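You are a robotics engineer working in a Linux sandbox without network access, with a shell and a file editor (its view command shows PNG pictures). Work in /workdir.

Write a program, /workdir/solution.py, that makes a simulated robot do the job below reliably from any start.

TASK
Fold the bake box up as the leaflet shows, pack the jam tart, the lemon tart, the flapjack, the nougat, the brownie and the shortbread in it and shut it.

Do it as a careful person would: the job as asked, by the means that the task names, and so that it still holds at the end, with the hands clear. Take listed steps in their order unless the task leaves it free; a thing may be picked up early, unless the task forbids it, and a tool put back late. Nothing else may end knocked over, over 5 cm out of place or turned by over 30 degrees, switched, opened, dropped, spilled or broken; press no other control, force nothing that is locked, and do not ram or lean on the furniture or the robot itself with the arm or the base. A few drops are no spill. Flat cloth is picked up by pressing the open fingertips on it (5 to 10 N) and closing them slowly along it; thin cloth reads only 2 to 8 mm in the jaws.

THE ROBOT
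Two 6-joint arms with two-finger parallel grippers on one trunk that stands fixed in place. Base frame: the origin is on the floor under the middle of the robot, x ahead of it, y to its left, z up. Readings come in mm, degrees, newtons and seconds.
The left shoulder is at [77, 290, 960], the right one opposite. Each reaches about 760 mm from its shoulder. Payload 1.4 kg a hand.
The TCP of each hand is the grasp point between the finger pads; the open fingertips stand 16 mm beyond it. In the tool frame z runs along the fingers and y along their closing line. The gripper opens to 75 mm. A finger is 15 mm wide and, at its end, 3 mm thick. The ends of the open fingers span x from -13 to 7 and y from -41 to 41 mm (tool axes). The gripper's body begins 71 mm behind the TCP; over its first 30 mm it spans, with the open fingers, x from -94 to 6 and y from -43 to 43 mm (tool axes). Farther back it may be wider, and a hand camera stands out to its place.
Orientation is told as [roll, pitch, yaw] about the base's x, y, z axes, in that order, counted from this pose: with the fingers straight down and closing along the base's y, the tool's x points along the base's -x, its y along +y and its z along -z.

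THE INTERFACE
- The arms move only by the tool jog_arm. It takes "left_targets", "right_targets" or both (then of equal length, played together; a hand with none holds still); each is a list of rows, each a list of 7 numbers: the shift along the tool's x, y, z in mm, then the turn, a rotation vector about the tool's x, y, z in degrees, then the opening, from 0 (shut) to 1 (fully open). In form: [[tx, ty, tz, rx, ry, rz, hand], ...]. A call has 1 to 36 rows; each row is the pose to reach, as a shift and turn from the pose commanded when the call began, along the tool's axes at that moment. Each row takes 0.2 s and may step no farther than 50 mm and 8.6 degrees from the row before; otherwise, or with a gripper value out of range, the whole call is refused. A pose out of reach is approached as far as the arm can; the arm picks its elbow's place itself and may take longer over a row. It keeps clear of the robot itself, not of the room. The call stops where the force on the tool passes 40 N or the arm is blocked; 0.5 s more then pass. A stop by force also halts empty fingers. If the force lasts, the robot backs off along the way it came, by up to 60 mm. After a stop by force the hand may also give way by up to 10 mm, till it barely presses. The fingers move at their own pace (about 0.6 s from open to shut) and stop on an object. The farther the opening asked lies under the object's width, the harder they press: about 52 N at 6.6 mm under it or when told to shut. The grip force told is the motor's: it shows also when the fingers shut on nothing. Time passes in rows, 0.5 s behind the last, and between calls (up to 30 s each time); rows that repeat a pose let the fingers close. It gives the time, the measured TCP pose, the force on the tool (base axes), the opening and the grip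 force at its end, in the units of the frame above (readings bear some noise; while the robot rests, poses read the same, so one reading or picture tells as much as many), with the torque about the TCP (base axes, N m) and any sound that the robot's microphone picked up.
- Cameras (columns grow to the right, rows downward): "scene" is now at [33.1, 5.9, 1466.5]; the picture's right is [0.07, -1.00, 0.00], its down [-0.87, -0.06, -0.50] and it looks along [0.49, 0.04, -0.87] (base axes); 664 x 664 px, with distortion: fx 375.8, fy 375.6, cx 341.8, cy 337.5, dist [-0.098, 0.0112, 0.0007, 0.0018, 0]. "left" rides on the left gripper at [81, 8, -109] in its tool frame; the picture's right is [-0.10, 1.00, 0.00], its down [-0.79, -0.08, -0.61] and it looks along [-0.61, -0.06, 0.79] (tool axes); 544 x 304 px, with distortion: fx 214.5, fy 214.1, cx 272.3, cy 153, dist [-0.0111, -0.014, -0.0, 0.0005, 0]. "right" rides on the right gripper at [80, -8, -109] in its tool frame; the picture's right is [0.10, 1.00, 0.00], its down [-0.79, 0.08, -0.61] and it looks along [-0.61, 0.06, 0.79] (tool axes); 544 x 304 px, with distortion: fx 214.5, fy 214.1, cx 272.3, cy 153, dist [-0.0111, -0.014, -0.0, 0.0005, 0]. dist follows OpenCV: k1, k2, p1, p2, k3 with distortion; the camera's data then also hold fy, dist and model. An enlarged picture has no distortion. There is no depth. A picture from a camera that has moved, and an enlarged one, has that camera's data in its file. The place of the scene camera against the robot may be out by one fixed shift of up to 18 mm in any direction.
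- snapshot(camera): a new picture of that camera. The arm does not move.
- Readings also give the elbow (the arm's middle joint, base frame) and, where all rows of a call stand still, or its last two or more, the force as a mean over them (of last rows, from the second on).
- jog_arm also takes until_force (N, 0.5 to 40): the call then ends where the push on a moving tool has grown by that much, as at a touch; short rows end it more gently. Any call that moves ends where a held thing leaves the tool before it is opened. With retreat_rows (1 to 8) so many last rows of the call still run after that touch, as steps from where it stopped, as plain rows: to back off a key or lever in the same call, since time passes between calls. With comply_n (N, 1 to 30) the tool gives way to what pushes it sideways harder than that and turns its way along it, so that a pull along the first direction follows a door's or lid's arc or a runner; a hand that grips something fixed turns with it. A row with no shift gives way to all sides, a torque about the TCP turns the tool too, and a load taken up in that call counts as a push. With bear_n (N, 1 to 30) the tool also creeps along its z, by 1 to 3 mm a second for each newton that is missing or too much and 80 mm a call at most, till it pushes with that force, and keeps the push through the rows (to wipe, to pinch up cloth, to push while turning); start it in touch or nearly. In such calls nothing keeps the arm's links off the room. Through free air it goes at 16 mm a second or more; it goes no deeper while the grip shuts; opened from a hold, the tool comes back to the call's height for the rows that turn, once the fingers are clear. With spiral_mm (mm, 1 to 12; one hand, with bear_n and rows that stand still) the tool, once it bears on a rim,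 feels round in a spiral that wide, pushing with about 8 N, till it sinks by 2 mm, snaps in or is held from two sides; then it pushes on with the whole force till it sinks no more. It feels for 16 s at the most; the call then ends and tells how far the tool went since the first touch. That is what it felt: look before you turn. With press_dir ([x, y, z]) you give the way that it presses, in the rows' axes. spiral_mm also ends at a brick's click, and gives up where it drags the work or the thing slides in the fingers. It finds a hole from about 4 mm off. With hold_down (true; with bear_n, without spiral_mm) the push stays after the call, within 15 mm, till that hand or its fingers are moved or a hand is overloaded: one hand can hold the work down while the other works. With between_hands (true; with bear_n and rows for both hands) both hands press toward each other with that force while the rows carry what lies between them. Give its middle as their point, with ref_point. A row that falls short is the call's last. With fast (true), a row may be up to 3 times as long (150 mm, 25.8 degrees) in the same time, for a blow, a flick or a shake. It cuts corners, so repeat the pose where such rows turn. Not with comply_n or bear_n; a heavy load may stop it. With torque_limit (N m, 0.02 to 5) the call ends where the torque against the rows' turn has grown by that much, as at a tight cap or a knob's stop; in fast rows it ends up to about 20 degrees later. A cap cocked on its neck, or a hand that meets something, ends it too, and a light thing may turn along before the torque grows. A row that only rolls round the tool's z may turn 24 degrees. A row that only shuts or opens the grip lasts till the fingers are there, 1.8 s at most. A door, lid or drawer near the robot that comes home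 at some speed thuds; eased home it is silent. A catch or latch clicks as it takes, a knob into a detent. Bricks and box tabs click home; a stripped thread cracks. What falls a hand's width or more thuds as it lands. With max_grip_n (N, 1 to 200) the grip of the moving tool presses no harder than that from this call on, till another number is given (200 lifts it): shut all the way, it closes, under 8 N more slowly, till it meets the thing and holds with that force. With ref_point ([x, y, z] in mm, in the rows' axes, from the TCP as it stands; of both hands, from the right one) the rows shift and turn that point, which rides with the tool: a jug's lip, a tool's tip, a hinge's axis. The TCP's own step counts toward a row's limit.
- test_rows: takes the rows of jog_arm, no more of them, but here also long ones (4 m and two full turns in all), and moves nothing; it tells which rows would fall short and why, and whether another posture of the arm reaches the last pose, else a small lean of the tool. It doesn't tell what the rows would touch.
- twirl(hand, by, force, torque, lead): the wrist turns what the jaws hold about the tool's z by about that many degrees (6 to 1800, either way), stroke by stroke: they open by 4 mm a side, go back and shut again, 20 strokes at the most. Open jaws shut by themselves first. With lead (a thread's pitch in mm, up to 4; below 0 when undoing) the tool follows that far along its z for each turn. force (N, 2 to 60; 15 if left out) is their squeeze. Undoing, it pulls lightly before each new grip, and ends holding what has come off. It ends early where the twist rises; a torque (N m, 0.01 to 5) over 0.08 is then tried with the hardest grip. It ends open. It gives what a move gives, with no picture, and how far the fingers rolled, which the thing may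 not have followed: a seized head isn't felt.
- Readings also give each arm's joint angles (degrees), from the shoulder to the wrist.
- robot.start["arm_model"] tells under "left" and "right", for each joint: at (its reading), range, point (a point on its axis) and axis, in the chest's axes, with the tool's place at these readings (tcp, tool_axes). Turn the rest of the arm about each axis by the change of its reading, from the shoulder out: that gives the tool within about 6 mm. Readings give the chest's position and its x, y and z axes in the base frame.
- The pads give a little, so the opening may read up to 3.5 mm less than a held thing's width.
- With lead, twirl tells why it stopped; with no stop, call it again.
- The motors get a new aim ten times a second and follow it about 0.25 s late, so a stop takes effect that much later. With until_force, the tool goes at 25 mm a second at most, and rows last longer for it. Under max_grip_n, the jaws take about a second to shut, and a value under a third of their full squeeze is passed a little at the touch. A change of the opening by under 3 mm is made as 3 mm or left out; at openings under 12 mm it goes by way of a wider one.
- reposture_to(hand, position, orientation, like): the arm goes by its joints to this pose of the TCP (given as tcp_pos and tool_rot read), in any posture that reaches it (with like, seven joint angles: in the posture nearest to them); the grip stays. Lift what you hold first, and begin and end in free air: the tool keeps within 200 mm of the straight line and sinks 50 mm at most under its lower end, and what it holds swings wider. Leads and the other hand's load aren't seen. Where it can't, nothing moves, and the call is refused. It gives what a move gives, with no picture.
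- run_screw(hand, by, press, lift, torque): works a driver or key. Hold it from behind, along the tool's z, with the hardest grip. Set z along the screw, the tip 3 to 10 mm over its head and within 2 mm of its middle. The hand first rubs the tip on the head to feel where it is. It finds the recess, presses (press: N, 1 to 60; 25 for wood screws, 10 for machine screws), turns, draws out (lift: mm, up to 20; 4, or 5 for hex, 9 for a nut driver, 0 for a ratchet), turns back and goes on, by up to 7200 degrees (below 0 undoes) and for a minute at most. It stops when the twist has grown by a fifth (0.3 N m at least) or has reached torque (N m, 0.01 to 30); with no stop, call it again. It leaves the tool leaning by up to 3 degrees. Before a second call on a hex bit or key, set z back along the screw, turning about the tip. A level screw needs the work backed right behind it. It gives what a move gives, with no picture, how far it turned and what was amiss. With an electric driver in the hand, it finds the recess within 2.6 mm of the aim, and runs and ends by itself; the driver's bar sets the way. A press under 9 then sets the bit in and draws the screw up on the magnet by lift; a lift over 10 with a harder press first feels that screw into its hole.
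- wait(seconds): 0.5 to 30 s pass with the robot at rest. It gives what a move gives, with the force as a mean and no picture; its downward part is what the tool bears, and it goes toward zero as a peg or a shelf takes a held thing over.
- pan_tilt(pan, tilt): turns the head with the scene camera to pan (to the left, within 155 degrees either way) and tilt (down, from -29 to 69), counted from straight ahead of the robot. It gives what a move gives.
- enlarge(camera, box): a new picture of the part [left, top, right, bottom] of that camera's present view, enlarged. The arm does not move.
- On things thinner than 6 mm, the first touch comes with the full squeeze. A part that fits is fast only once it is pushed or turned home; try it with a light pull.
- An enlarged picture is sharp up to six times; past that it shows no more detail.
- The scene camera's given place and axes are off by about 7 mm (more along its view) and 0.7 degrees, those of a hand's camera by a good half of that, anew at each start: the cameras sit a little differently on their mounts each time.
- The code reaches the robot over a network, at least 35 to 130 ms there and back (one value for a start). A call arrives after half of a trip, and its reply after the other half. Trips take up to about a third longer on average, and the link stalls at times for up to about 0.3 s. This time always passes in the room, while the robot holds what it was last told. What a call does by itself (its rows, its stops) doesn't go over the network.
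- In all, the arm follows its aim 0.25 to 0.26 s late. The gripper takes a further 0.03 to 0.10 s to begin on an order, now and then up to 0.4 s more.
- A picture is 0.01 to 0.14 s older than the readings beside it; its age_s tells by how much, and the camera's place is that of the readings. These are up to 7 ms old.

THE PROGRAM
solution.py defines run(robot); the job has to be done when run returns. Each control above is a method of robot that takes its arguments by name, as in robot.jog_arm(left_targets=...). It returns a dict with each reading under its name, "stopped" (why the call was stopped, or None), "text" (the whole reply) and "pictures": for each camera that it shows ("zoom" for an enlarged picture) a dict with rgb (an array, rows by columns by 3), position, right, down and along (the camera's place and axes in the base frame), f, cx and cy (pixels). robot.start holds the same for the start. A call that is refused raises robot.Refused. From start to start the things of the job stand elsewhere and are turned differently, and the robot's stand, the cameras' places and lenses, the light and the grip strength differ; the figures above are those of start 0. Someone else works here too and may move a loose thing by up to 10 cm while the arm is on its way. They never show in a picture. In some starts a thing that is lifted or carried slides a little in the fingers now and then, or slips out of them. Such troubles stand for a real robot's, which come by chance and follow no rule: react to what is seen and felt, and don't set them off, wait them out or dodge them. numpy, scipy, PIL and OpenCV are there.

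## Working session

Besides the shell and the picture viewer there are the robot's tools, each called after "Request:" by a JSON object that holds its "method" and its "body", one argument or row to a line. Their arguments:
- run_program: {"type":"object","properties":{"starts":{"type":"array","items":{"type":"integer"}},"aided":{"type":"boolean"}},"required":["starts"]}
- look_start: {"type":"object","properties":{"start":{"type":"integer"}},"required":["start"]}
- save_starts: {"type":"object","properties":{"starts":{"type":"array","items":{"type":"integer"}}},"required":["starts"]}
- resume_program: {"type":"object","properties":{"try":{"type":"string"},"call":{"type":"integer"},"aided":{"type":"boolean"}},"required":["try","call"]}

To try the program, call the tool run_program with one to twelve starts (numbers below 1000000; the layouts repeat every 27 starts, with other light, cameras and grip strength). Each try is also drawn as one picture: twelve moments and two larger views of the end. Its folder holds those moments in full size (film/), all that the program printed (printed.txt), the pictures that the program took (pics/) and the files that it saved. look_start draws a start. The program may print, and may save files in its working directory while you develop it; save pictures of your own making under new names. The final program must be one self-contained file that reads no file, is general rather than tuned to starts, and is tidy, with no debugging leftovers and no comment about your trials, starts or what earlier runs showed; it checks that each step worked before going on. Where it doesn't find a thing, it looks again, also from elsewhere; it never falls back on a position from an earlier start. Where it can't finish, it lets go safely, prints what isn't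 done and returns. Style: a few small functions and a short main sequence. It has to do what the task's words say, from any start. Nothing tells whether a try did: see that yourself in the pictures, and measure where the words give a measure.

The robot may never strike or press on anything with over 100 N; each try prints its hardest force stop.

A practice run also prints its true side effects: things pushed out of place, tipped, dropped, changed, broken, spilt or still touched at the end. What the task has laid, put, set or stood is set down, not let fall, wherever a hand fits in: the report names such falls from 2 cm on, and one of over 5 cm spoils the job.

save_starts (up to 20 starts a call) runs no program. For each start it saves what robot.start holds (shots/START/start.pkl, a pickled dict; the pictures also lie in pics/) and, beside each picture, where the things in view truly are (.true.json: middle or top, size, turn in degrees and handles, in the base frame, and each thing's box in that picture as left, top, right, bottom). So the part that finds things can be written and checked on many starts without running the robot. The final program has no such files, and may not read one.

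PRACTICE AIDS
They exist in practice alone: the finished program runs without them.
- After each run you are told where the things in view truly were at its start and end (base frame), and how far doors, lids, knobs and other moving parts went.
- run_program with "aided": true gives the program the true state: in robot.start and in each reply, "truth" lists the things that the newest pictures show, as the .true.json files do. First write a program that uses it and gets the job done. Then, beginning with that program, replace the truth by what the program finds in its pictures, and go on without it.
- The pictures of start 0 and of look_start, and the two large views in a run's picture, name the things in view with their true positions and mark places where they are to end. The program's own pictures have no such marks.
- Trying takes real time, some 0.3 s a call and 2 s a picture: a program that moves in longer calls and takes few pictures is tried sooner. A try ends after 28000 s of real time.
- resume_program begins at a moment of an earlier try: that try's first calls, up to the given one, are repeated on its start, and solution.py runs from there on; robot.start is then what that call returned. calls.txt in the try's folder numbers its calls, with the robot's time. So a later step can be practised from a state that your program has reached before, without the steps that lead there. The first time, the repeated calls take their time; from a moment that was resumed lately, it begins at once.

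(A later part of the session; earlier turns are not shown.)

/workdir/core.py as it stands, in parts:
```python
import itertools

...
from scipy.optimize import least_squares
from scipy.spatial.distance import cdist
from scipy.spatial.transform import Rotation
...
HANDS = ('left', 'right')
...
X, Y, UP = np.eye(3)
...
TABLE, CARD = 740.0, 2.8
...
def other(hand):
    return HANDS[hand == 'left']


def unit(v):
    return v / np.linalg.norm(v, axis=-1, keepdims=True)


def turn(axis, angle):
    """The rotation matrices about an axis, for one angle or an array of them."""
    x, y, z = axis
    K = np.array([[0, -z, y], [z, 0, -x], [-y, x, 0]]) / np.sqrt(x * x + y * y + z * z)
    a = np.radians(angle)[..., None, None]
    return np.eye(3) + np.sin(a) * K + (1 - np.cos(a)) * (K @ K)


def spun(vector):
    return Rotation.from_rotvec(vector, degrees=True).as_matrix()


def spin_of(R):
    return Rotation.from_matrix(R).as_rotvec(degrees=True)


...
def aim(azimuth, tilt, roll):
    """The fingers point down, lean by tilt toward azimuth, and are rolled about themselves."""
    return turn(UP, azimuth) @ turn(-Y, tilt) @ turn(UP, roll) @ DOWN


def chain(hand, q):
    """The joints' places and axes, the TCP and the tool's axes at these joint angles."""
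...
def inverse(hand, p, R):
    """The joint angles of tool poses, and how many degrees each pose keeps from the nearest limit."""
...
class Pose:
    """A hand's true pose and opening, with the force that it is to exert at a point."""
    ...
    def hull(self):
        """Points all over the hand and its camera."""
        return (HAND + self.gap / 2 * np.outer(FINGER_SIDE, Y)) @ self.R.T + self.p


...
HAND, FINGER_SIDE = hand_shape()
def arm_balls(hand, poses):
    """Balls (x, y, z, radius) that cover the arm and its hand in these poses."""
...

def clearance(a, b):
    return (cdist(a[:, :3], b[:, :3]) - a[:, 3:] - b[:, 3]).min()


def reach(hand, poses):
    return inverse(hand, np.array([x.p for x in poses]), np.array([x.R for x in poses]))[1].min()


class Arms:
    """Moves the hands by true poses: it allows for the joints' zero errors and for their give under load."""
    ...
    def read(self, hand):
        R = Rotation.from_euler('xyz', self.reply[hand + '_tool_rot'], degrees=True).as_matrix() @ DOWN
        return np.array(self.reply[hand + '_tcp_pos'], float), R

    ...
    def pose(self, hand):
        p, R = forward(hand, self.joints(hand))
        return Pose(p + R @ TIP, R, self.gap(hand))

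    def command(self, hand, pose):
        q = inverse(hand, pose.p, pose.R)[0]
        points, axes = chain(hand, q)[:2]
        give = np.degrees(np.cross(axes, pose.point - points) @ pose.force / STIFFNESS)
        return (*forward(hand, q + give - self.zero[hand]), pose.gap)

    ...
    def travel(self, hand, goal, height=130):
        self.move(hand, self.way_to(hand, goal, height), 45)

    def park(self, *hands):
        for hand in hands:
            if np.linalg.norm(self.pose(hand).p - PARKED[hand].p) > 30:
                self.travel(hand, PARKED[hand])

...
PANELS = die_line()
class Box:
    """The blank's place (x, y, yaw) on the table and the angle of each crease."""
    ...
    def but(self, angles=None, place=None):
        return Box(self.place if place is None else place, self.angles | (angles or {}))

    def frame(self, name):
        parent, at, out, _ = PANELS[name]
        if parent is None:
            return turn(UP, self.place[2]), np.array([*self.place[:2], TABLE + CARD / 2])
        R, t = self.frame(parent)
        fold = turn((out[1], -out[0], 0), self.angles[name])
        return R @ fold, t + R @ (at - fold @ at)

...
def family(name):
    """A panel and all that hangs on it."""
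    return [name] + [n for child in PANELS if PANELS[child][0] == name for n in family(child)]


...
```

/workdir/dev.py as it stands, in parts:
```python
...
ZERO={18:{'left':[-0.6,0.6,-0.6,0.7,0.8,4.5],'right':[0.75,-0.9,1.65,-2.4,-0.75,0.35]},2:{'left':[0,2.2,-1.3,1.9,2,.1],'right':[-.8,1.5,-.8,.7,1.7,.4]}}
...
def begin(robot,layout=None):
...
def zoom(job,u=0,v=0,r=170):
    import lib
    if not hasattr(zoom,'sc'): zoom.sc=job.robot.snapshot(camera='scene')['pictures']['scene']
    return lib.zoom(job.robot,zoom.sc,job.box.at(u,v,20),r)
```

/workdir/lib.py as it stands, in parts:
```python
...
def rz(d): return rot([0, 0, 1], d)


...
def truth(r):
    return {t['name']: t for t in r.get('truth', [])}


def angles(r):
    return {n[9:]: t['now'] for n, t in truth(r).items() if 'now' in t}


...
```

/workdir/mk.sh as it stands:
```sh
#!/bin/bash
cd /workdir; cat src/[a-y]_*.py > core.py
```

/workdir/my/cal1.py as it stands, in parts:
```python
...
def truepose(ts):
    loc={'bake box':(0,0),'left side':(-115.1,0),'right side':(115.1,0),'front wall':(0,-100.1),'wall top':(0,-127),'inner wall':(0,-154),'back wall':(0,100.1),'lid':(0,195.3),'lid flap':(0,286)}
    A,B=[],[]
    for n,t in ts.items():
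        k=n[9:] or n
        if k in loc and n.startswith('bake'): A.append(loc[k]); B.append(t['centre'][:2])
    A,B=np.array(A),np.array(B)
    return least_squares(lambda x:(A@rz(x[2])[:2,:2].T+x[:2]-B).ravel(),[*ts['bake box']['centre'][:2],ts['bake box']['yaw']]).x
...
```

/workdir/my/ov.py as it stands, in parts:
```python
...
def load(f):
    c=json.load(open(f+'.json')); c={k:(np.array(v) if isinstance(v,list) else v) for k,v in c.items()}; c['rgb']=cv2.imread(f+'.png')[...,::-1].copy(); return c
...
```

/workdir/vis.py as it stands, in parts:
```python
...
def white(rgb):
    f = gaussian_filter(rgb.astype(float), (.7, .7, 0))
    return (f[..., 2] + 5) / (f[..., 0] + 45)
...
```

Request:
{"method": "resume_program", "body": {
  "try": "025_start18",
  "call": 69,
  "aided": true
}}

```text
start 18: the program ran to its end; ended at 188 s after 4 calls; force stops 0; side effects: bake box lid is still touched; picture: runs/026_start18/film.png
truly, at the start (base frame, mm): bake box middle [405.0, 189.0, 741.0], turned -89.0 degrees; jam tart middle [385.0, -54.0, 752.0], turned -176.0 degrees; bake box inside top [407.0, 189.0, 743.0], turned -89.0 degrees; lemon tart middle [309.0, -53.0, 752.0], turned 172.0 degrees; flapjack middle [384.0, -129.0, 753.0], turned -177.0 degrees; nougat middle [308.0, -128.0, 754.0], turned 176.0 degrees; brownie middle [383.0, -204.0, 754.0], turned -173.0 degrees; shortbread middle [307.0, -203.0, 752.0], turned 174.0 degrees; baking tray middle [346.0, -129.0, 744.0], turned 179.0 degrees; bake box right front ear middle [304.0, 72.0, 741.0], turned to -0.0 degrees (shut 90.0, open 0.0); bake box front wall middle [305.0, 187.0, 741.0], turned to -0.0 degrees (shut 90.0, open 0.0); bake box right side middle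 [407.0, 73.0, 741.0], turned to 0.0 degrees (shut 90.0, open 0.0); bake box wall top middle [278.0, 186.0, 741.0], turned to -0.0 degrees (shut 90.0, open 0.0); bake box inner wall middle [251.0, 186.0, 741.0], turned to 0.0 degrees (shut 90.0, open 0.0); bake box right back ear middle [507.0, 75.0, 741.0], turned to 0.0 degrees (shut 90.0, open 0.0); bake box left front ear middle [300.0, 302.0, 741.0], turned to -0.0 degrees (shut 90.0, open 0.0)
truly, at the end (base frame, mm): bake box middle [393.0, 209.0, 742.0], turned -31.0 degrees; jam tart middle [385.0, -54.0, 752.0], turned -176.0 degrees; bake box inside top [394.0, 211.0, 743.0], turned -31.0 degrees; lemon tart middle [309.0, -53.0, 752.0], turned 172.0 degrees; flapjack middle [384.0, -129.0, 753.0], turned -177.0 degrees; nougat middle [308.0, -128.0, 754.0], turned 176.0 degrees; brownie middle [383.0, -204.0, 754.0], turned -173.0 degrees; shortbread middle [307.0, -203.0, 752.0], turned 174.0 degrees; bake box left front ear middle [258.0, 170.0, 765.0], turned to 0.0 degrees (shut 90.0, open 0.0); bake box left back ear middle [361.0, 344.0, 764.0], turned to 0.1 degrees (shut 90.0, open 0.0); bake box back wall middle [444.0, 295.0, 741.0], turned to -0.0 degrees (shut 90.0, open 0.0); bake box left lid wing middle [404.0, 433.0, 742.0], turned to 0.1 degrees (shut 90.0, open 0.0); bake box lid middle [493.0, 377.0, 741.0], turned to 0.0 degrees (shut 90.0, open 0.0); bake box left side middle [310.0, 258.0, 765.0], turned to 78.7 degrees (shut 90.0, open 0.0); bake box front wall middle [342.0, 123.0, 742.0], turned to 0.0 degrees (shut 90.0, open 0.0); bake box wall top middle [328.0, 100.0, 742.0], turned to 0.0 degrees (shut 90.0, open 0.0)
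truly, parts that move: bake box right front ear turns from 90 (shut) to 0 (open) degrees: -0 at the start, -2.3 to -0 on the way, -1.3 at the end; bake box front wall turns from 90 (shut) to 0 (open) degrees: -0 at the start, -0 to 0.3 on the way, 0 at the end; bake box right side turns from 90 (shut) to 0 (open) degrees: 0 at the start, 0 to 135.5 on the way, 79.8 at the end; bake box wall top turns from 90 (shut) to 0 (open) degrees: -0 at the start, -0 to -0 on the way, 0 at the end; bake box inner wall turns from 90 (shut) to 0 (open) degrees: 0 at the start, 0 to 0 on the way, 0 at the end; bake box right back ear turns from 90 (shut) to 0 (open) degrees: 0 at the start, -2.3 to 0.1 on the way, -1.3 at the end; bake box left front ear turns from 90 (shut) to 0 (open) degrees: -0 at the start, -0 to 0.1 on the way, 0 at the end; bake box left side turns from 90 (shut) to 0 (open) degrees: 0 at the start, 0 to 132.9 on the way, 78.7 at the end
[69.5 46.9 77.5 36.1 -5.2 75. ] [  9.8  35.2 112.4  20.9   0.5  -0.1] [221.2 200.3 803.8]
[array([70., 52., 81., 28., -5., 75.]), array([64., 46., 92., 22., -4., 70.]), array([59., 54., 77., 29., -2., 65.]), array([60., 63., 60., 37., -2., 66.])] 76.93068078192888
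time_s: 187.5
left_tcp_pos: [414.4, 360.4, 758.2]
left_tool_rot: [-1.3, -12.1, 15.1]
left_force: [0.3, 0.6, 14.2]
left_ft_torque: [-0.03, 0.1, 0.0]
left_finger_gap: 0.5
left_finger_force: 1.6
left_joint angles: [-10.4, 34.6, 0.0, 113.1, 20.1, 89.7, 4.6]
left_elbow: [226.9, 330.9, 1176.9]
right_tcp_pos: [218.3, 190.1, 781.7]
right_tool_rot: [16.2, -8.8, -7.8]
right_force: [0.5, 1.2, 1.0]
right_ft_torque: [-0.04, 0.01, 0.0]
right_finger_gap: 0.0
right_finger_force: 36.7
right_joint angles: [68.8, 50.7, 0.0, 79.1, 32.4, 94.5, 74.7]
right_elbow: [141.1, -91.1, 1127.0]
right hand out of reach, approached as far as the arm can: row 4 (row 4: the arm would meet the robot's body; short by 6.0 mm and 0.0 degrees)
right joints allow a turn about the tool's z of: [40.0, 0.0]
chest position: [-0.1, -0.1, 960.0]
chest axes: [[1.0, 0.0, 0.0002], [0.0, 1.0, 0.0002], [-0.0002, -0.0002, 1.0]]
head pan, tilt: [4.1, 64.0]
{'stopped': None, 'time_s': 187.5, 'chest position': [-0.1, -0.1, 960.0], 'chest axes': [[1.0, 0.0, 0.0002], [0.0, 1.0, 0.0002], [-0.0002, -0.0002, 1.0]], 'head pan, tilt': [4.1, 64.0], 'pictures': {}}
```

```bash
cd /workdir && cat > solution.py <<'E'
import sys,re; sys.path.insert(0,'/workdir')
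from dev import *
def probe(A,h,way):
    p0,R0,_=A.told[h]; rows=[]
    for w in way:
        p,R,g=A.command(h,w); rows.append([*map(float,R0.T@(p-p0)),*map(float,spin_of(R0.T@R)),g/75])
    return A.robot.test_rows(**{h+'_targets':rows})['text']
def run(robot):
    job=begin(robot,18); A=job.arms; A.zero={h:np.zeros(6) for h in HANDS}; A.park(*HANDS)
    first=True
    for z,az,tilt,roll in ((750,60,0,0),(750,60,0,90),(750,60,0,-90),(750,0,25,0),(750,0,25,90),(800,60,0,0),(850,60,0,0),(880,60,0,0),(750,60,35,0)):
        way=[Pose((330,0,900),aim(az,tilt,roll),0)]+[Pose((x,0,z),aim(az,tilt,roll),0) for x in range(330,100,-10)]
        t=probe(A,'right',way)
        if first: print(t[-500:]); first=False
        m=re.search(r'row (\d+): ([^;]*)',t)
        if m:
            w=way[int(m[1])-1]; H=w.hull(); i=H[:,0].argmin(); print(z,az,tilt,roll,m[2],w.point,'hull min',H[i],[H[np.abs(H[:,2]-k)<20,0].min().round() for k in range(780,980,40) if (np.abs(H[:,2]-k)<20).any()],round(reach('right',[w])))
        else: print(z,az,tilt,roll,t[-100:])
    for r in (0,90):
        pin=Pose((400,100,800),aim(-30,10,r),0); A.travel('left',pin); B=arm_balls('left',[pin])
        for az,tilt,roll in ((45,0,0),(45,0,90),(45,0,-90),(70,30,0),(70,30,90)):
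            way=[Pose((400,-200,900),aim(az,tilt,roll),75)]+[Pose((400,y,800),aim(az,tilt,roll),75) for y in range(-200,100,10)]
            m=re.search(r'row (\d+): ([^;]*)',probe(A,'right',way))
            if m: w=way[int(m[1])-1]; print(r,az,tilt,roll,m[2],w.point,round(clearance(arm_balls('right',[w]),B)))
            else: print('none')
E
```

```text
(no output)
```

Request:
{"method": "resume_program", "body": {
  "try": "017_start18",
  "call": 2,
  "aided": true
}}

```text
start 18: the program ran to its end; ended at 17 s after 21 calls; force stops 0; side effects: none; picture: runs/027_start18/film.png
truly, at the start (base frame, mm): bake box middle [405.0, 189.0, 741.0], turned -89.0 degrees; jam tart middle [385.0, -54.0, 752.0], turned -176.0 degrees; bake box inside top [407.0, 189.0, 743.0], turned -89.0 degrees; lemon tart middle [309.0, -53.0, 752.0], turned 172.0 degrees; flapjack middle [384.0, -129.0, 753.0], turned -177.0 degrees; nougat middle [308.0, -128.0, 754.0], turned 176.0 degrees; brownie middle [383.0, -204.0, 754.0], turned -173.0 degrees; shortbread middle [307.0, -203.0, 752.0], turned 174.0 degrees; baking tray middle [346.0, -129.0, 744.0], turned 179.0 degrees; bake box right front ear middle [304.0, 72.0, 741.0], turned to -0.0 degrees (shut 90.0, open 0.0); bake box front wall middle [305.0, 187.0, 741.0], turned to -0.0 degrees (shut 90.0, open 0.0); bake box right side middle [407.0, 73.0, 741.0], turned to 0.0 degrees (shut 90.0, open 0.0); bake box wall top middle [278.0, 186.0, 741.0], turned to -0.0 degrees (shut 90.0, open 0.0); bake box inner wall middle [251.0, 186.0, 741.0], turned to 0.0 degrees (shut 90.0, open 0.0); bake box right back ear middle [507.0, 75.0, 741.0], turned to 0.0 degrees (shut 90.0, open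 0.0); bake box left front ear middle [300.0, 302.0, 741.0], turned to -0.0 degrees (shut 90.0, open 0.0)
truly, at the end (base frame, mm): bake box middle [405.0, 189.0, 741.0], turned -89.0 degrees; jam tart middle [385.0, -54.0, 752.0], turned -176.0 degrees; bake box inside top [407.0, 189.0, 743.0], turned -89.0 degrees; lemon tart middle [309.0, -53.0, 752.0], turned 172.0 degrees; flapjack middle [384.0, -129.0, 753.0], turned -177.0 degrees; nougat middle [308.0, -128.0, 754.0], turned 176.0 degrees; brownie middle [383.0, -204.0, 754.0], turned -173.0 degrees; shortbread middle [307.0, -203.0, 752.0], turned 174.0 degrees; bake box right side middle [407.0, 73.0, 741.0], turned to 0.0 degrees (shut 90.0, open 0.0); bake box right front ear middle [304.0, 72.0, 741.0], turned to -0.0 degrees (shut 90.0, open 0.0); bake box right back ear middle [507.0, 75.0, 741.0], turned to 0.0 degrees (shut 90.0, open 0.0); bake box front wall middle [305.0, 187.0, 741.0], turned to -0.0 degrees (shut 90.0, open 0.0); bake box back wall middle [505.0, 190.0, 741.0], turned to -0.0 degrees (shut 90.0, open 0.0); bake box wall top middle [278.0, 186.0, 741.0], turned to -0.0 degrees (shut 90.0, open 0.0); bake box inner wall middle [251.0, 186.0, 741.0], turned to 0.0 degrees (shut 90.0, open 0.0); bake box left side middle [403.0, 304.0, 741.0], turned to 0.0 degrees (shut 90.0, open 0.0)
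truly, parts that move: bake box right front ear turns from 90 (shut) to 0 (open) degrees: -0 at the start, -0 to -0 on the way, -0 at the end; bake box front wall turns from 90 (shut) to 0 (open) degrees: -0 at the start, -0 to -0 on the way, -0 at the end; bake box right side turns from 90 (shut) to 0 (open) degrees: 0 at the start, 0 to 0 on the way, 0 at the end; bake box wall top turns from 90 (shut) to 0 (open) degrees: -0 at the start, -0 to -0 on the way, -0 at the end; bake box inner wall turns from 90 (shut) to 0 (open) degrees: 0 at the start, 0 to 0 on the way, 0 at the end; bake box right back ear turns from 90 (shut) to 0 (open) degrees: 0 at the start, 0 to 0 on the way, 0 at the end; bake box left front ear turns from 90 (shut) to 0 (open) degrees: -0 at the start, -0 to -0 on the way, -0 at the end; bake box left side turns from 90 (shut) to 0 (open) degrees: 0 at the start, 0 to 0 on the way, 0 at the end
right hand would fall short: row 13, 14, 15, 16, 17, 18, 19, 20, 21, 22, 23, 24 (row 13: the arm would meet the robot's body; short by 5.0 mm and 0.0 degrees; no clear posture reaches the last pose from here)
750 60 0 0 the arm would meet the robot's body [220.   0. 750.] hull min [147.4 -81.7 900.5] [np.float64(204.0), np.float64(168.0), np.float64(147.0), np.float64(147.0), np.float64(209.0)] 51
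750 60 0 90 the arm would meet the robot's body [270.   0. 750.] hull min [162.8  -1.6 837.5] [np.float64(228.0), np.float64(163.0), np.float64(163.0), np.float64(206.0), np.float64(206.0)] 30
750 60 0 -90 the arm would meet the robot's body [200.   0. 750.] hull min [ 96.3  34.4 900.5] [np.float64(187.0), np.float64(166.0), np.float64(96.0), np.float64(96.0), np.float64(209.0)] 30
750 0 25 0 the arm would meet the robot's body [310.   0. 750.] hull min [149.4 -22.  841.2] [np.float64(279.0), np.float64(164.0), np.float64(149.0), np.float64(231.0), np.float64(232.0)] 61
750 0 25 90 the arm would meet the robot's body [250.   0. 750.] hull min [138.   26.  924.5] [np.float64(208.0), np.float64(151.0), np.float64(163.0), np.float64(151.0), np.float64(138.0)] 61
800 60 0 0 the arm would meet the robot's body [210.   0. 800.] hull min [137.4 -81.7 950.5] [np.float64(198.0), np.float64(185.0), np.float64(137.0), np.float64(137.0)] 42
850 60 0 0 the arm would meet the robot's body [200.   0. 850.] hull min [ 127.4  -81.7 1000.5] [np.float64(190.0), np.float64(180.0), np.float64(148.0)] 33
880 60 0 0 every row is in reach
750 60 35 0 the arm would meet the robot's body [240.   0. 750.] hull min [ 134.  -139.7  811.9] [np.float64(144.0), np.float64(134.0), np.float64(156.0), np.float64(176.0), np.float64(168.0)] 31
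0 45 0 0 the arm would meet the other arm [400. -70. 800.] 9
0 45 0 90 the arm would meet the other arm [400. -50. 800.] -3
0 45 0 -90 the arm would meet the other arm [400. -10. 800.] 1
0 70 30 0 the arm would meet the other arm [400.  30. 800.] 0
0 70 30 90 joint 6 at its end (1 is at the shoulder) [ 400. -200.  900.] 177
90 45 0 0 the arm would meet the other arm [400. -10. 800.] 3
90 45 0 90 the arm would meet the other arm [400.   0. 800.] -20
90 45 0 -90 the arm would meet the other arm [400.  50. 800.] 1
90 70 30 0 the arm would meet the other arm [400.  80. 800.] -17
90 70 30 90 joint 6 at its end (1 is at the shoulder) [ 400. -200.  900.] 168
```

```bash
cd /workdir && python3 - <<'E'
import cv2,glob,numpy as np
z=[cv2.resize(cv2.imread(glob.glob(f'runs/025_start{s}/pics/*zoom.png')[0]),(608,608)) for s in (2,18)]
L=sorted(glob.glob('runs/025_start18/pics/*left.png')); L2=sorted(glob.glob('runs/025_start2/pics/*left.png')); R=sorted(glob.glob('runs/025_start18/pics/*right.png'))
h=[cv2.imread(f) for f in (L[3],L[5],L2[1],L2[-2],L[-1],R[-1],L[-3],L[-4])]
top=np.hstack(z+[np.vstack(h[:2])]); bot=np.vstack([np.hstack(h[2:5]),np.hstack(h[5:8])])
cv2.imwrite('my/v.jpg',np.vstack([top,np.pad(bot,((0,0),(0,top.shape[1]-bot.shape[1]),(0,0)))]),[cv2.IMWRITE_JPEG_QUALITY,92])
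print(cv2.imread(glob.glob('runs/025_start2/pics/*zoom.png')[0]).shape)
E
```

```text
(664, 664, 3)
```

View /workdir/my/v.jpg

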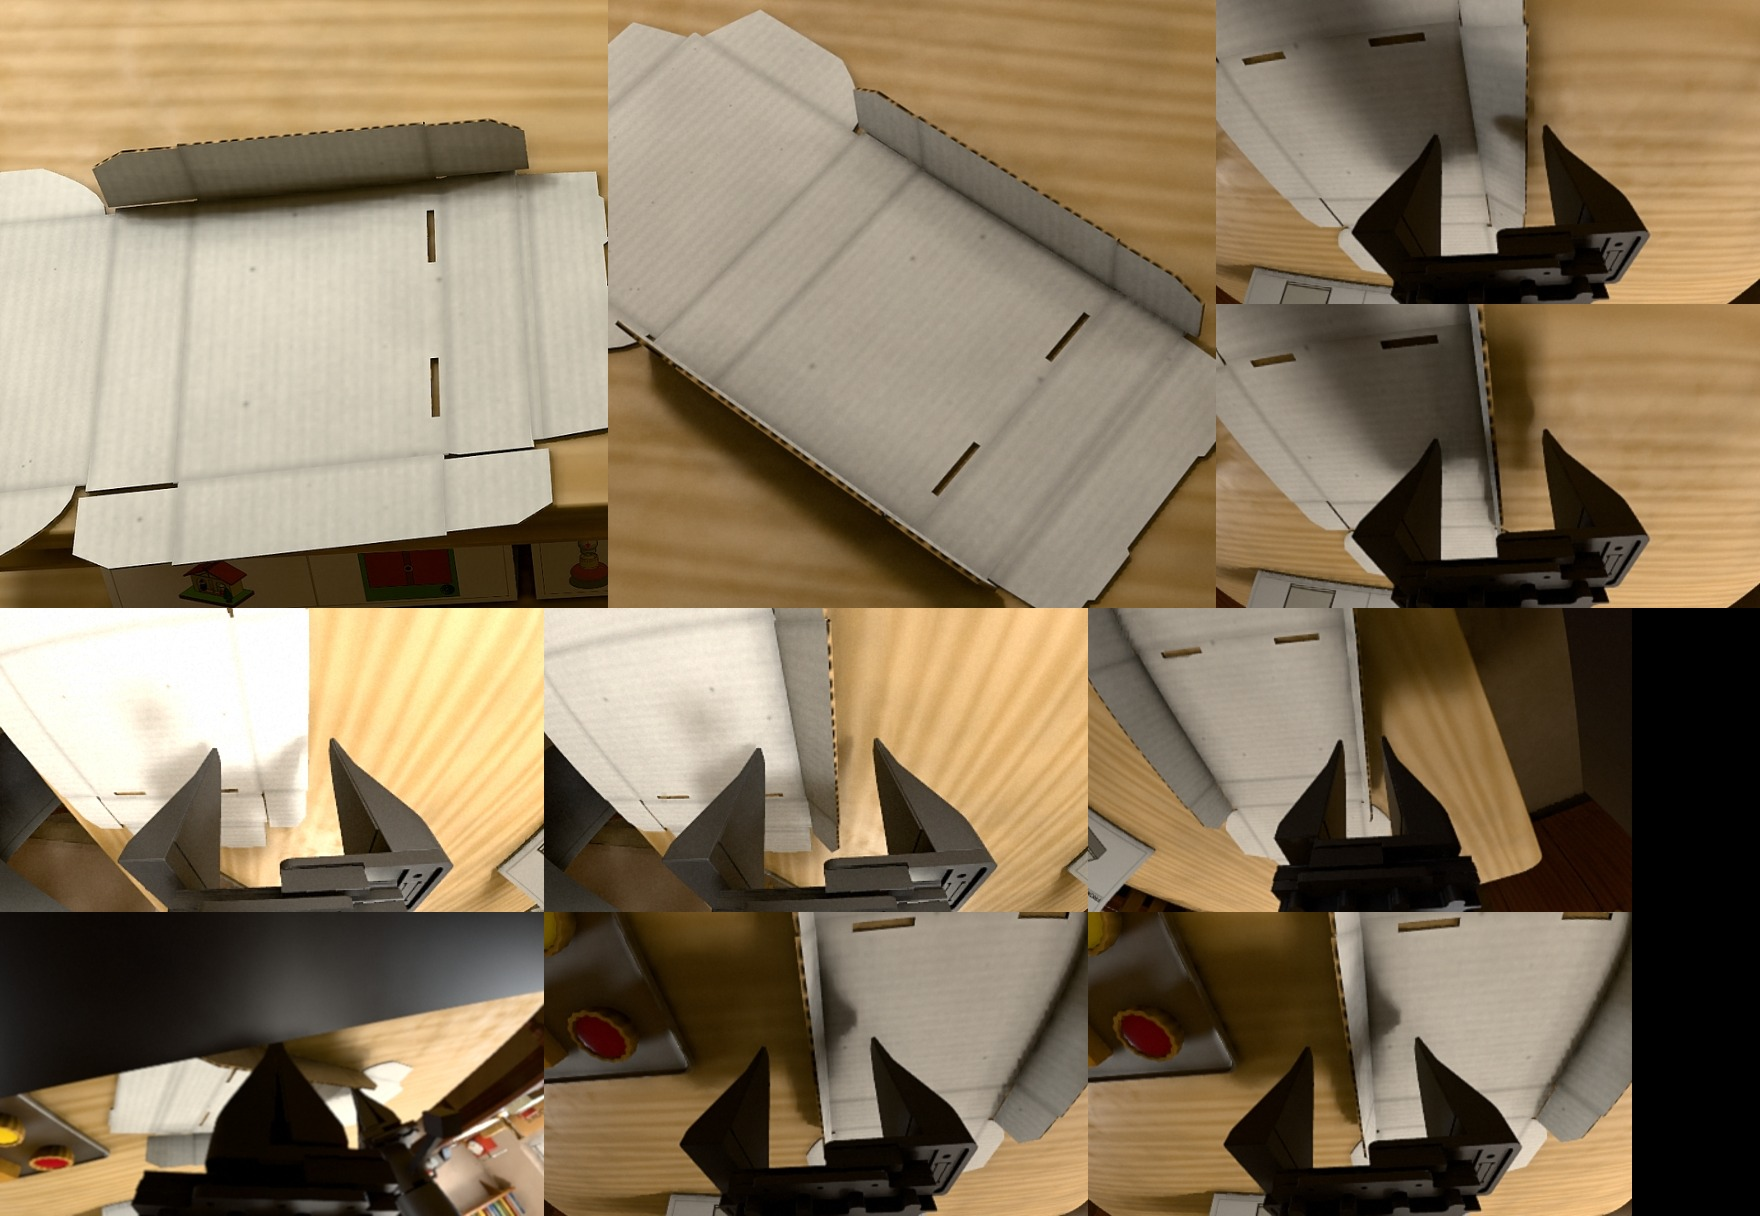

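```bash
cd /workdir && ./mont.py 12,13,14,21,23 'pics/*zoom.png@-2:' -w 480 -c 4
```

```text
/workdir/runs/023_start18 6
```

View /workdir/my/v.jpg

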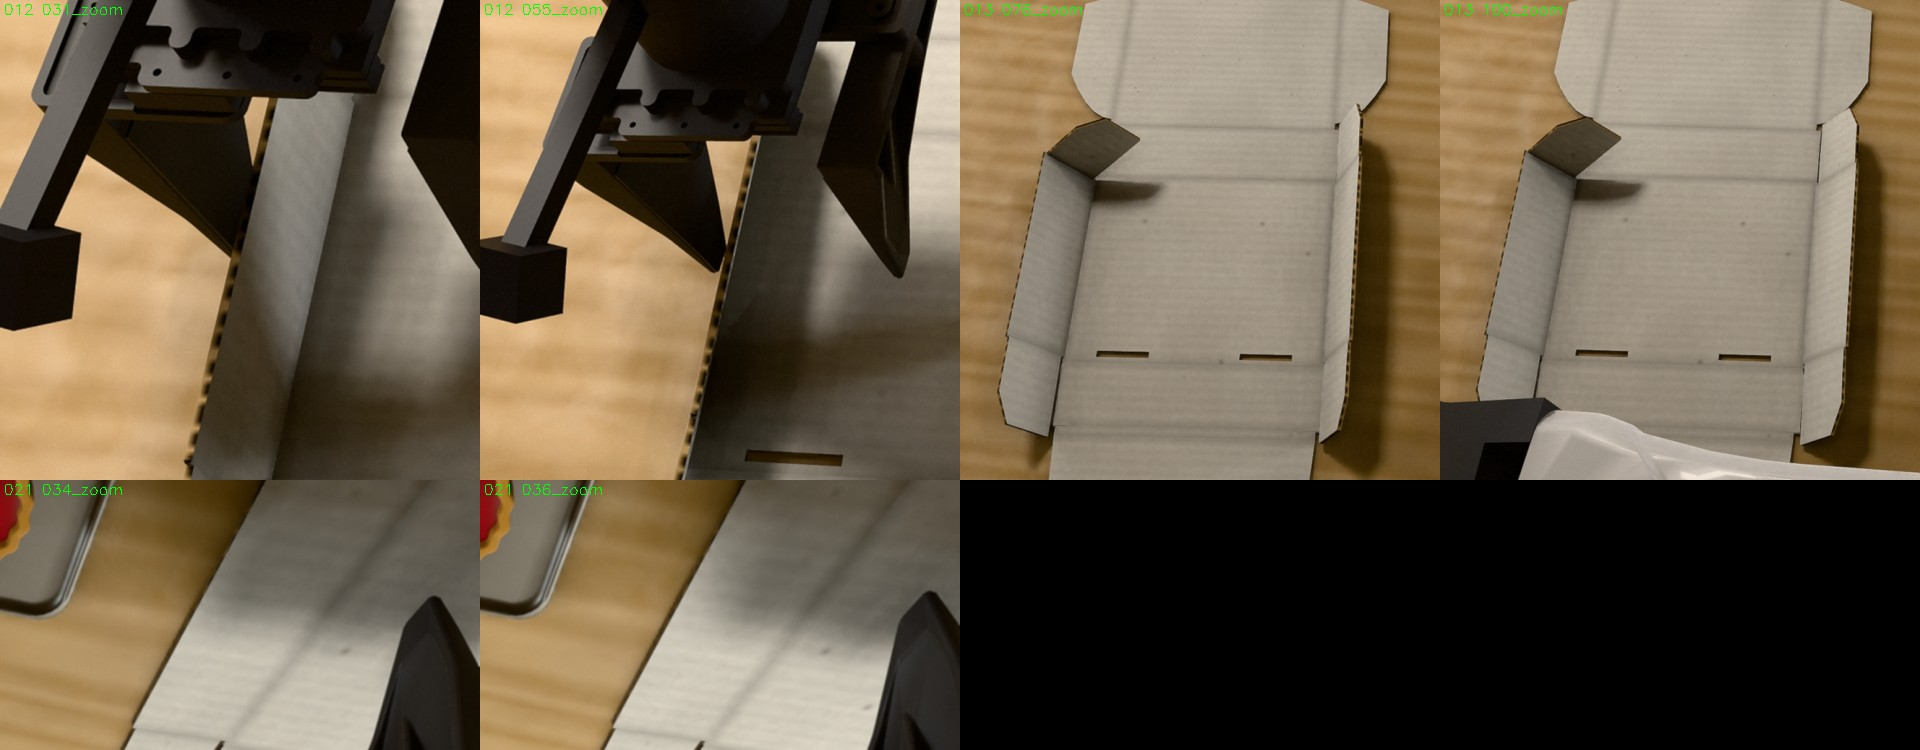

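```bash
cd /workdir && python3 - <<'E'
import sys,pickle; sys.path.insert(0,'/workdir')
import numpy as np,cv2
from lib import *
from my.cal1 import truepose
L=pickle.load(open('runs/016_start18/log.pkl','rb')); ts={}
for r in L: ts.update(truth(r))
box=Box(*truepose(ts)); out=pickle.load(open('my/cal.pkl','rb'))
from vis import moved
ims=[]
for r,d in zip(L[2:],out[18]):
    if np.median(np.abs(d['res']))>.3: continue
    pic=moved(r['pictures'][r['hand']],d['x'])
    U,V=np.meshgrid(np.arange(-100,100,.125),np.arange(-55,-90,-.125))
    P=np.stack([U,V,U*0],-1)@rz(box.pose[2]).T+[*box.pose[:2],742.8]
    m=project(pic,P).astype('f4'); ims.append(cv2.remap(pic['rgb'][...,::-1],m[...,0],m[...,1],cv2.INTER_LINEAR))
im=np.median(ims,0); g=im[...,0]
for u0 in (-50,50):
    c=g[:,int((u0+100)*8)-40:int((u0+100)*8)+40].mean(1); k=np.nonzero(c<(c.min()+np.median(c))/2)[0]; print('v',-55-k[[0,-1]]/8)
row=g[k[5]:k[-5]].mean(0); k=np.nonzero(np.diff((row<(row.min()+np.median(row))/2)*1))[0]; print('u',k/8-100)
E
cat > src/c_see.py <<'E'


def edge_table():
    """Points along the panels' edges and slots: their panel, place and way out, and whether the card is cut there."""
    rows = []
    slots = [np.array([(u, -67.8), (u + 33, -67.8), (u + 33, -71.8), (u, -71.8)]) for u in (-66, 33)]
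    for index, outline in [(i, panel[3]) for i, panel in enumerate(PANELS.values())] + [(0, slot) for slot in slots]:
        for a, b in zip(outline, np.roll(outline, -1, 0)):
            count, out = int(np.linalg.norm(b - a) / 6), unit(np.array([b[1] - a[1], a[0] - b[0]]))
            for point in a + np.outer((np.arange(count) + 0.5) / max(count, 1), b - a):
                beyond = [i for i, panel in enumerate(PANELS.values())
                          if cv2.pointPolygonTest(panel[3].astype('f4'), point + out, False) > 0]
                rows.append((index, (*point, 0), (*out, 0), beyond in ([], [index]), beyond == [index]))
    return [np.array(column) for column in zip(*rows)]


EDGE_PANEL, EDGE_POINT, EDGE_OUT, EDGE_CUT, EDGE_SLOT = edge_table()
CONVEX = [ConvexHull(panel[3]).equations for panel in PANELS.values()]


def edges(box):
    """The edge points of the box, their ways out and their panels' normals."""
    R, t = (np.array(x)[EDGE_PANEL] for x in zip(*map(box.frame, PANELS)))
    return (R @ EDGE_POINT[..., None])[..., 0] + t, (R @ EDGE_OUT[..., None])[..., 0], R[..., 2]


def first_hit(box, eye, points):
    """How far along the ray to each point the box is met: 1 at the point, infinite where it is missed."""
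    nearest = np.full(len(points), np.inf)
    for name, sides in zip(PANELS, CONVEX):
        R, t = box.frame(name)
        start, rays = (eye - t) @ R, (points - eye) @ R
        far = -start[2] / np.where(rays[:, 2] == 0, 1e-9, rays[:, 2])
        inside = ((start + far[:, None] * rays)[:, :2] @ sides[:, :2].T + sides[:, 2]).max(1) < 0.3
        nearest = np.where(inside & (far > 0), np.minimum(nearest, far), nearest)
    return nearest


class View:
    """A picture and its camera's true place. white is high on card and low on wood and cut edges."""

    def __init__(self, picture, eye, axes):
        self.picture, self.eye, self.axes = picture, eye, axes
        self.rgb = gaussian_filter(picture['rgb'].astype('f4'), (0.7, 0.7, 0))
        self.white = (self.rgb[..., 2] + 4) / (self.rgb[..., 0] + 35)

    def moved(self, by, pivot):
        """This view with its camera shifted by by[:3] and turned by by[3:] about the pivot."""
        view, R = copy.copy(self), spun(by[3:])
        view.eye, view.axes = pivot + by[:3] + R @ (self.eye - pivot), self.axes @ R.T
        return view

    def depth(self, points):
        return (points - self.eye) @ self.axes[2]

    def project(self, points):
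        x, y, z = np.moveaxis((points - self.eye) @ self.axes.T, -1, 0)
        x, y = np.clip([x, y] / np.maximum(z, 1), -1.7, 1.7)
        k1, k2, p1, p2, _ = self.picture.get('dist', np.zeros(5))
        r2, f = x * x + y * y, self.picture['f']
        k = 1 + k1 * r2 + k2 * r2 * r2
        x, y = x * k + 2 * p1 * x * y + p2 * (r2 + 2 * x * x), y * k + p1 * (r2 + 2 * y * y) + 2 * p2 * x * y
        return np.stack([x * f + self.picture['cx'], y * self.picture.get('fy', f) + self.picture['cy']], -1)

    def sample(self, pixels, image=None):
        return map_coordinates(self.white if image is None else image, np.moveaxis(pixels[..., ::-1], -1, 0), order=1, cval=np.nan)

    def blank_out(self, groups):
        """Leaves out what these groups of points cover."""
        mask = np.zeros(self.white.shape, 'u1')
        for points in groups:
            if np.sum(self.depth(points) > 25) > 2:
                cv2.fillConvexPoly(mask, cv2.convexHull(self.project(points[self.depth(points) > 25]).astype('i4')), 1)
        self.white = np.where(cv2.dilate(mask, np.ones((11, 11))) > 0, np.nan, self.white)


class Borders:
    """The places where a view should show white card ending, at a cut edge or against the table."""

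    def __init__(self, view, box, names=PANELS, outline_only=False):
        points, outs, normals = edges(box)
        wanted = np.isin(EDGE_PANEL, [list(PANELS).index(name) for name in names])
        index = np.tile(np.nonzero(wanted & (view.depth(points) > 40) & (outline_only <= ~EDGE_SLOT))[0], 2)
        face = np.repeat([CARD / 2, -CARD / 2], len(index) // 2)
        points, outs, normals = points[index] + face[:, None] * normals[index], outs[index], normals[index]
        far = np.linalg.norm(points - view.eye, axis=1)[:, None]
        rays, pixel = (points - view.eye) / far, far / view.picture['f']
        runs = np.cross(outs, normals)
        across = unit(np.cross(rays, runs))
        across *= np.sign(np.sum(across * (outs * -np.sum(rays * normals, 1)[:, None] + normals * np.sum(rays * outs, 1)[:, None]), 1)
                          * face)[:, None]
        cut = EDGE_CUT[index] & (-np.sum(rays * outs, 1) * CARD > 1.2 * pixel[:, 0]) & (not outline_only)
        facing = np.sum(rays * normals, 1) * face < 0
        inner, here, outer = (first_hit(box, view.eye, points + k * across) for k in (-3, 0, 4))
        keep = np.isfinite(inner) & (np.minimum(inner, here) > 1 - 14 / far[:, 0])
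        keep &= np.where(EDGE_SLOT[index], face > 0, cut | (facing & np.isinf(outer)))
        self.index, self.face, self.points = index[keep], face[keep], points[keep]
        self.pixels = view.project(self.points)
        along = unit(view.project(self.points + runs[keep]) - self.pixels + 1e-9)[:, ::-1] * [1, -1]
        self.normals = along * np.sign(np.sum(along * (view.project(self.points + across[keep]) - self.pixels), 1))[:, None]

    def at(self, box):
        points, _, normals = edges(box)
        return points[self.index] + self.face[:, None] * normals[self.index]

    def find(self, view, reach):
        """How far off the clearest drop in whiteness lies, in pixels, and how clear it is; nan where hidden."""
        steps = np.arange(-reach - 1.5, reach + 1.6, 0.5)
        profile = view.sample(self.pixels[:, None] + steps[:, None] * self.normals[:, None])
        drops, steps = profile[:, :-4] - profile[:, 4:], steps[2:-2]
        best = np.nan_to_num(drops * np.exp(-0.5 * (steps / (reach + 1)) ** 2))[:, 1:-1].argmax(1) + 1
        a, b, c = (drops[np.arange(len(best)), best + k] for k in (-1, 0, 1))
        return steps[best] + 0.25 * np.clip((a - c) / np.minimum(a - 2 * b + c, -1e-6), -2, 2), b + 0 * profile.sum(1)

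    def evidence(self, view, reach=1.5):
        """For each border point in sight, from 1 where the picture shows it to -0.6 where it does not."""
        drops = self.find(view, reach)[1]
        return np.clip(drops[np.isfinite(drops)] / 0.05 - 0.8, -0.6, 1)


def search_place(view, box, span, turn_span, step, names=PANELS):
    """The place near the box's own at which its outline fits the view best."""
    borders = Borders(view, box, names, outline_only=True)
    points, outs = borders.points[::2] - box.at(0, 0), edges(box)[1][borders.index[::2]]
    offsets = np.arange(-span, span + 0.1, step)
    shifts = np.array(list(itertools.product(offsets, offsets, [0])))
    best = (-np.inf, box.place)
    for yaw in np.arange(-turn_span, turn_span + 0.1, step / 2.5):
        R = turn(UP, yaw)
        inner, outer = (view.sample(view.project((points + k * outs) @ R.T + box.at(0, 0) + shifts[:, None])) for k in (-step, step))
        scores = np.nansum(np.clip(inner - outer, -0.15, 0.15), 1) - 2e-3 * (np.linalg.norm(shifts, axis=1) + abs(yaw))
        best = max(best, (scores.max(), box.place + shifts[scores.argmax()] + yaw * UP), key=lambda b: b[0])
    return box.but(place=best[1])


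def search_angle(view, box, options):
    """Of these options for some creases' angles, the one that fits the view best."""
    names = family(next(iter(options[0])))
    return box.but(max(options, key=lambda angles: Borders(view, box.but(angles), names).evidence(view).sum()))


def refine(view, box, pivot, slack, loose=(), names=PANELS, reaches=(6, 4, 2.5, 1.5)):
    """Fits the box's place, the loose creases and, within its slack, the camera's pose to the borders in the view."""
    def state(x):
        return view.moved(x[3:9], pivot), box.but({n: box.angles[n] + a for n, a in zip(loose, x[9:])}, box.place + x[:3])
    spread = np.r_[slack, [5] * len(loose)] + 1e-3
    x = np.zeros(len(spread))
    for reach in reaches:
        borders = Borders(*state(x), names)
        offsets, drops = borders.find(state(x)[0], reach)
        good = drops > 0.04

        def misfit(x):
            camera, model = state(x)
            errors = np.sum((camera.project(borders.at(model)) - borders.pixels) * borders.normals, 1) - offsets
            return np.r_[np.arcsinh(errors[good] * 3 / reach) * reach / 6, x / spread]
        x = least_squares(misfit, x, x_scale=spread, max_nfev=5).x
    return state(x)


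def agreement(view, box, names=PANELS):
    """The share of the borders in sight that the view confirms; 0 when too few are in sight."""
    evidence = Borders(view, box, names).evidence(view)
    return np.mean(evidence > 0) if len(evidence) > 25 else 0.0
E
sed -i 's/^import itertools$/import copy\nimport itertools/; s/^from scipy.spatial.distance import cdist/from scipy.spatial import ConvexHull\nfrom scipy.spatial.distance import cdist/' src/a_arm.py
./mk.sh; python3 - <<'E'
import sys; sys.path.insert(0,'/workdir')
from core import *
for n,p in PANELS.items():
    o=p[3]; print(n, np.sign(np.sum(o[:,0]*np.roll(o[:,1],-1)-o[:,1]*np.roll(o[:,0],-1))),end='; ')
print(len(EDGE_PANEL),EDGE_CUT.sum(),EDGE_SLOT.sum())
E
```

```text
v [-66.5 -71.4]
v [-66.4 -73.8]
u [-68.  -34.5  33.4  68.6  88.4  95.2]
base 1.0; front wall 1.0; wall top 1.0; inner wall 1.0; back wall 1.0; lid 1.0; lid flap 1.0; left side 1.0; left front ear 1.0; left back ear 1.0; left lid wing 1.0; right side 1.0; right front ear 1.0; right back ear 1.0; right lid wing 1.0; 908 326 20
```

```bash
cd /workdir && sed -i 's/slots = .*/slots = [np.array([(u, -66.7), (u + 35, -66.7), (u + 35, -71.6), (u, -71.6)]) for u in (-68, 33)]/' src/c_see.py && python3 - <<'E'
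s=open('/workdir/src/a_arm.py').read()
s=s.replace('''def clearance(a, b):''','''def arm_parts(hand, pose):
    """Groups of points whose outlines cover the arm in a picture."""
    hull, joints = pose.hull(), chain(hand, inverse(hand, pose.p, pose.R)[0])[0]
    ball = 62 * np.vstack([np.eye(3), -np.eye(3), unit(np.array(list(itertools.product((-1, 1), repeat=3))))])
    links = [np.vstack([a + ball, b + ball]) for a, b in zip(joints[1:4], joints[2:5])]
    return [hull[FINGER_SIDE == 1], hull[FINGER_SIDE == -1], hull[(FINGER_SIDE == 0) & (HAND[:, 0] < 8)], hull[HAND[:, 0] > 8]] + links


def clearance(a, b):''')
open('/workdir/src/a_arm.py','w').write(s)
E
./mk.sh; cat > my/draw.py <<'E'
import sys; sys.path.insert(0,'/workdir')
from core import *
np.set_printoptions(precision=1, suppress=True, linewidth=200)
def drawn(view,box,k=1,names=PANELS):
    im=view.picture['rgb'][...,::-1].copy(); im[np.isnan(view.white)]//=2
    im=cv2.resize(im,None,fx=k,fy=k,interpolation=cv2.INTER_CUBIC); B=Borders(view,box,names); d=B.find(view,1.5)[1]
    for q,g in zip(B.pixels,d):
        if np.isfinite(g): cv2.circle(im,tuple(int(round(v)) for v in (q+.5)*k-.5),1,(0,200,0) if g>.04 else (0,0,255),-1)
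    return im
def sheet(ims,c,f='/workdir/my/v.jpg'):
    ims=ims+[ims[0]*0]*(-len(ims)%c); cv2.imwrite(f,np.vstack([np.hstack(ims[i:i+c]) for i in range(0,len(ims),c)]),[cv2.IMWRITE_JPEG_QUALITY,90])
E
cat > my/t1.py <<'E'
from draw import *
import pickle,glob,time
from dev import ZERO
M={(18,'left'):[6.1,-.1,-4,.2,-.5,0],(18,'right'):[-11.3,-.9,6.5,-.2,.2,0],(2,'left'):[-.4,2.3,.3,.2,.4,0]}
ims=[]
for s in (2,18):
    for f in sorted(glob.glob(f'/workdir/runs/025_start{s}/look*.pkl'))[1:]:
        d=pickle.load(open(f,'rb')); h=d['hand']; pic=d['pic']
        class Rb: start=d['reply']
        A=Arms(Rb); A.zero={k:np.array(ZERO[s][k]) for k in HANDS}
        p0,R0=A.read(h); P=A.pose(h); m=np.array(M[s,h])
        ax=np.array([pic[k] for k in('right','down','along')])
        v=View(pic,P.p+P.R@(R0.T@(pic['position']-p0)+m[:3]),ax@R0@spun(m[3:]).T@P.R.T)
        v.blank_out(arm_parts(h,P)[:3]+arm_parts(other(h),A.pose(other(h))))
        box=Box(d['place'],d['angles']); t=time.time()
        b=search_place(v,box,18,6,3); v2,b2=refine(v,b,P.point,[10,10,4,0,0,2,.7,.7,0],[n for n in d['names']])
        R,tt=b2.frame('base'); loc=R.T@(P.point-tt); R,tt=box.frame('base'); err=R@loc+tt-P.point
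        print(s,f[-7:-4],'search',b.place-box.place,'tip err',err,'z %.1f'%((v2.eye-v.eye)[2]),'yaw %.1f'%(b2.place[2]-box.place[2]),[round(b2.angles[n]-box.angles[n]) for n in d['names']],'agree %.2f t %.1f'%(agreement(v2,b2),time.time()-t))
        ims.append(drawn(v2,b2))
sheet(ims[:1]+ims[5:9]+ims[9::2],3)
E
cd my && python3 t1.py
```

```text
2 001 search [-3.   9.   1.2] tip err [2.4 0.  0. ] z 1.8 yaw 0.1 [-1] agree 0.99 t 0.3
2 002 search [-3.  9.  0.] tip err [ 2.4 -0.9  0. ] z 1.2 yaw 0.1 [-1] agree 1.00 t 0.3
2 003 search [-6.   9.   1.2] tip err [ 2.8 -1.8  0. ] z 1.0 yaw 0.2 [-1] agree 1.00 t 0.3
2 004 search [-6.  12.   1.2] tip err [ 2.6 -0.7  0. ] z 0.8 yaw -0.1 [-1] agree 1.00 t 0.3
2 005 search [-3.   9.   1.2] tip err [ 2.9 -2.2  0. ] z 1.7 yaw 0.7 [-1] agree 1.00 t 0.3
2 006 search [-6.   9.   1.2] tip err [ 1.6 -2.4  0. ] z 1.2 yaw 0.5 [4] agree 0.92 t 0.3
2 007 search [ 0.  15.   4.8] tip err [ 1.2 -1.1  0. ] z 0.5 yaw 0.3 [5] agree 0.91 t 0.3
2 008 search [-3.  3.  0.] tip err [ 0.7 -2.6  0. ] z 0.5 yaw 0.5 [3] agree 0.97 t 0.3
2 009 search [ 6. 12.  0.] tip err [ 0.7 -1.8  0. ] z 0.7 yaw 0.1 [-2] agree 0.80 t 0.3
18 001 search [ 3.   0.  -1.2] tip err [-0.3  0.8  0. ] z 1.2 yaw 0.0 [0] agree 0.97 t 0.3
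18 002 search [3. 0. 0.] tip err [ 0.1 -1.   0. ] z 1.0 yaw 0.1 [1] agree 0.97 t 0.3
18 003 search [6. 3. 0.] tip err [-0.5 -2.8  0. ] z 0.8 yaw 0.1 [2] agree 0.96 t 0.3
18 004 search [ 6.   3.  -1.2] tip err [-0.3 -2.4  0. ] z 0.9 yaw 0.2 [1] agree 0.94 t 0.3
18 005 search [ 3.   3.  -1.2] tip err [ 1.  -5.5  0. ] z -0.4 yaw -0.0 [5] agree 0.95 t 0.3
18 006 search [3. 0. 0.] tip err [1.7 2.2 0. ] z 1.9 yaw -0.0 [1] agree 1.00 t 0.3
18 007 search [0. 0. 0.] tip err [2.8 3.  0. ] z 1.5 yaw -0.2 [2] agree 1.00 t 0.3
18 008 search [ 0. -3.  0.] tip err [2.7 4.6 0. ] z 1.8 yaw -0.1 [2] agree 0.98 t 0.3
18 009 search [ 0. -3.  0.] tip err [3.2 3.5 0. ] z 1.8 yaw -0.3 [1] agree 0.97 t 0.3
18 010 search [ 6. -3.  0.] tip err [-0.4  2.6  0. ] z 2.1 yaw -0.2 [-1] agree 0.84 t 0.3
18 011 search [3. 0. 0.] tip err [-1.7 -1.1  0. ] z 1.8 yaw -0.2 [] agree 0.99 t 0.3
18 012 search [ 3.   6.  -1.2] tip err [ 0.4 -1.5  0. ] z 1.0 yaw 0.0 [] agree 0.95 t 0.3
18 013 search [ 3.  -3.   1.2] tip err [-3.1  5.1  0. ] z 0.2 yaw 0.8 [-2] agree 0.64 t 0.3
```

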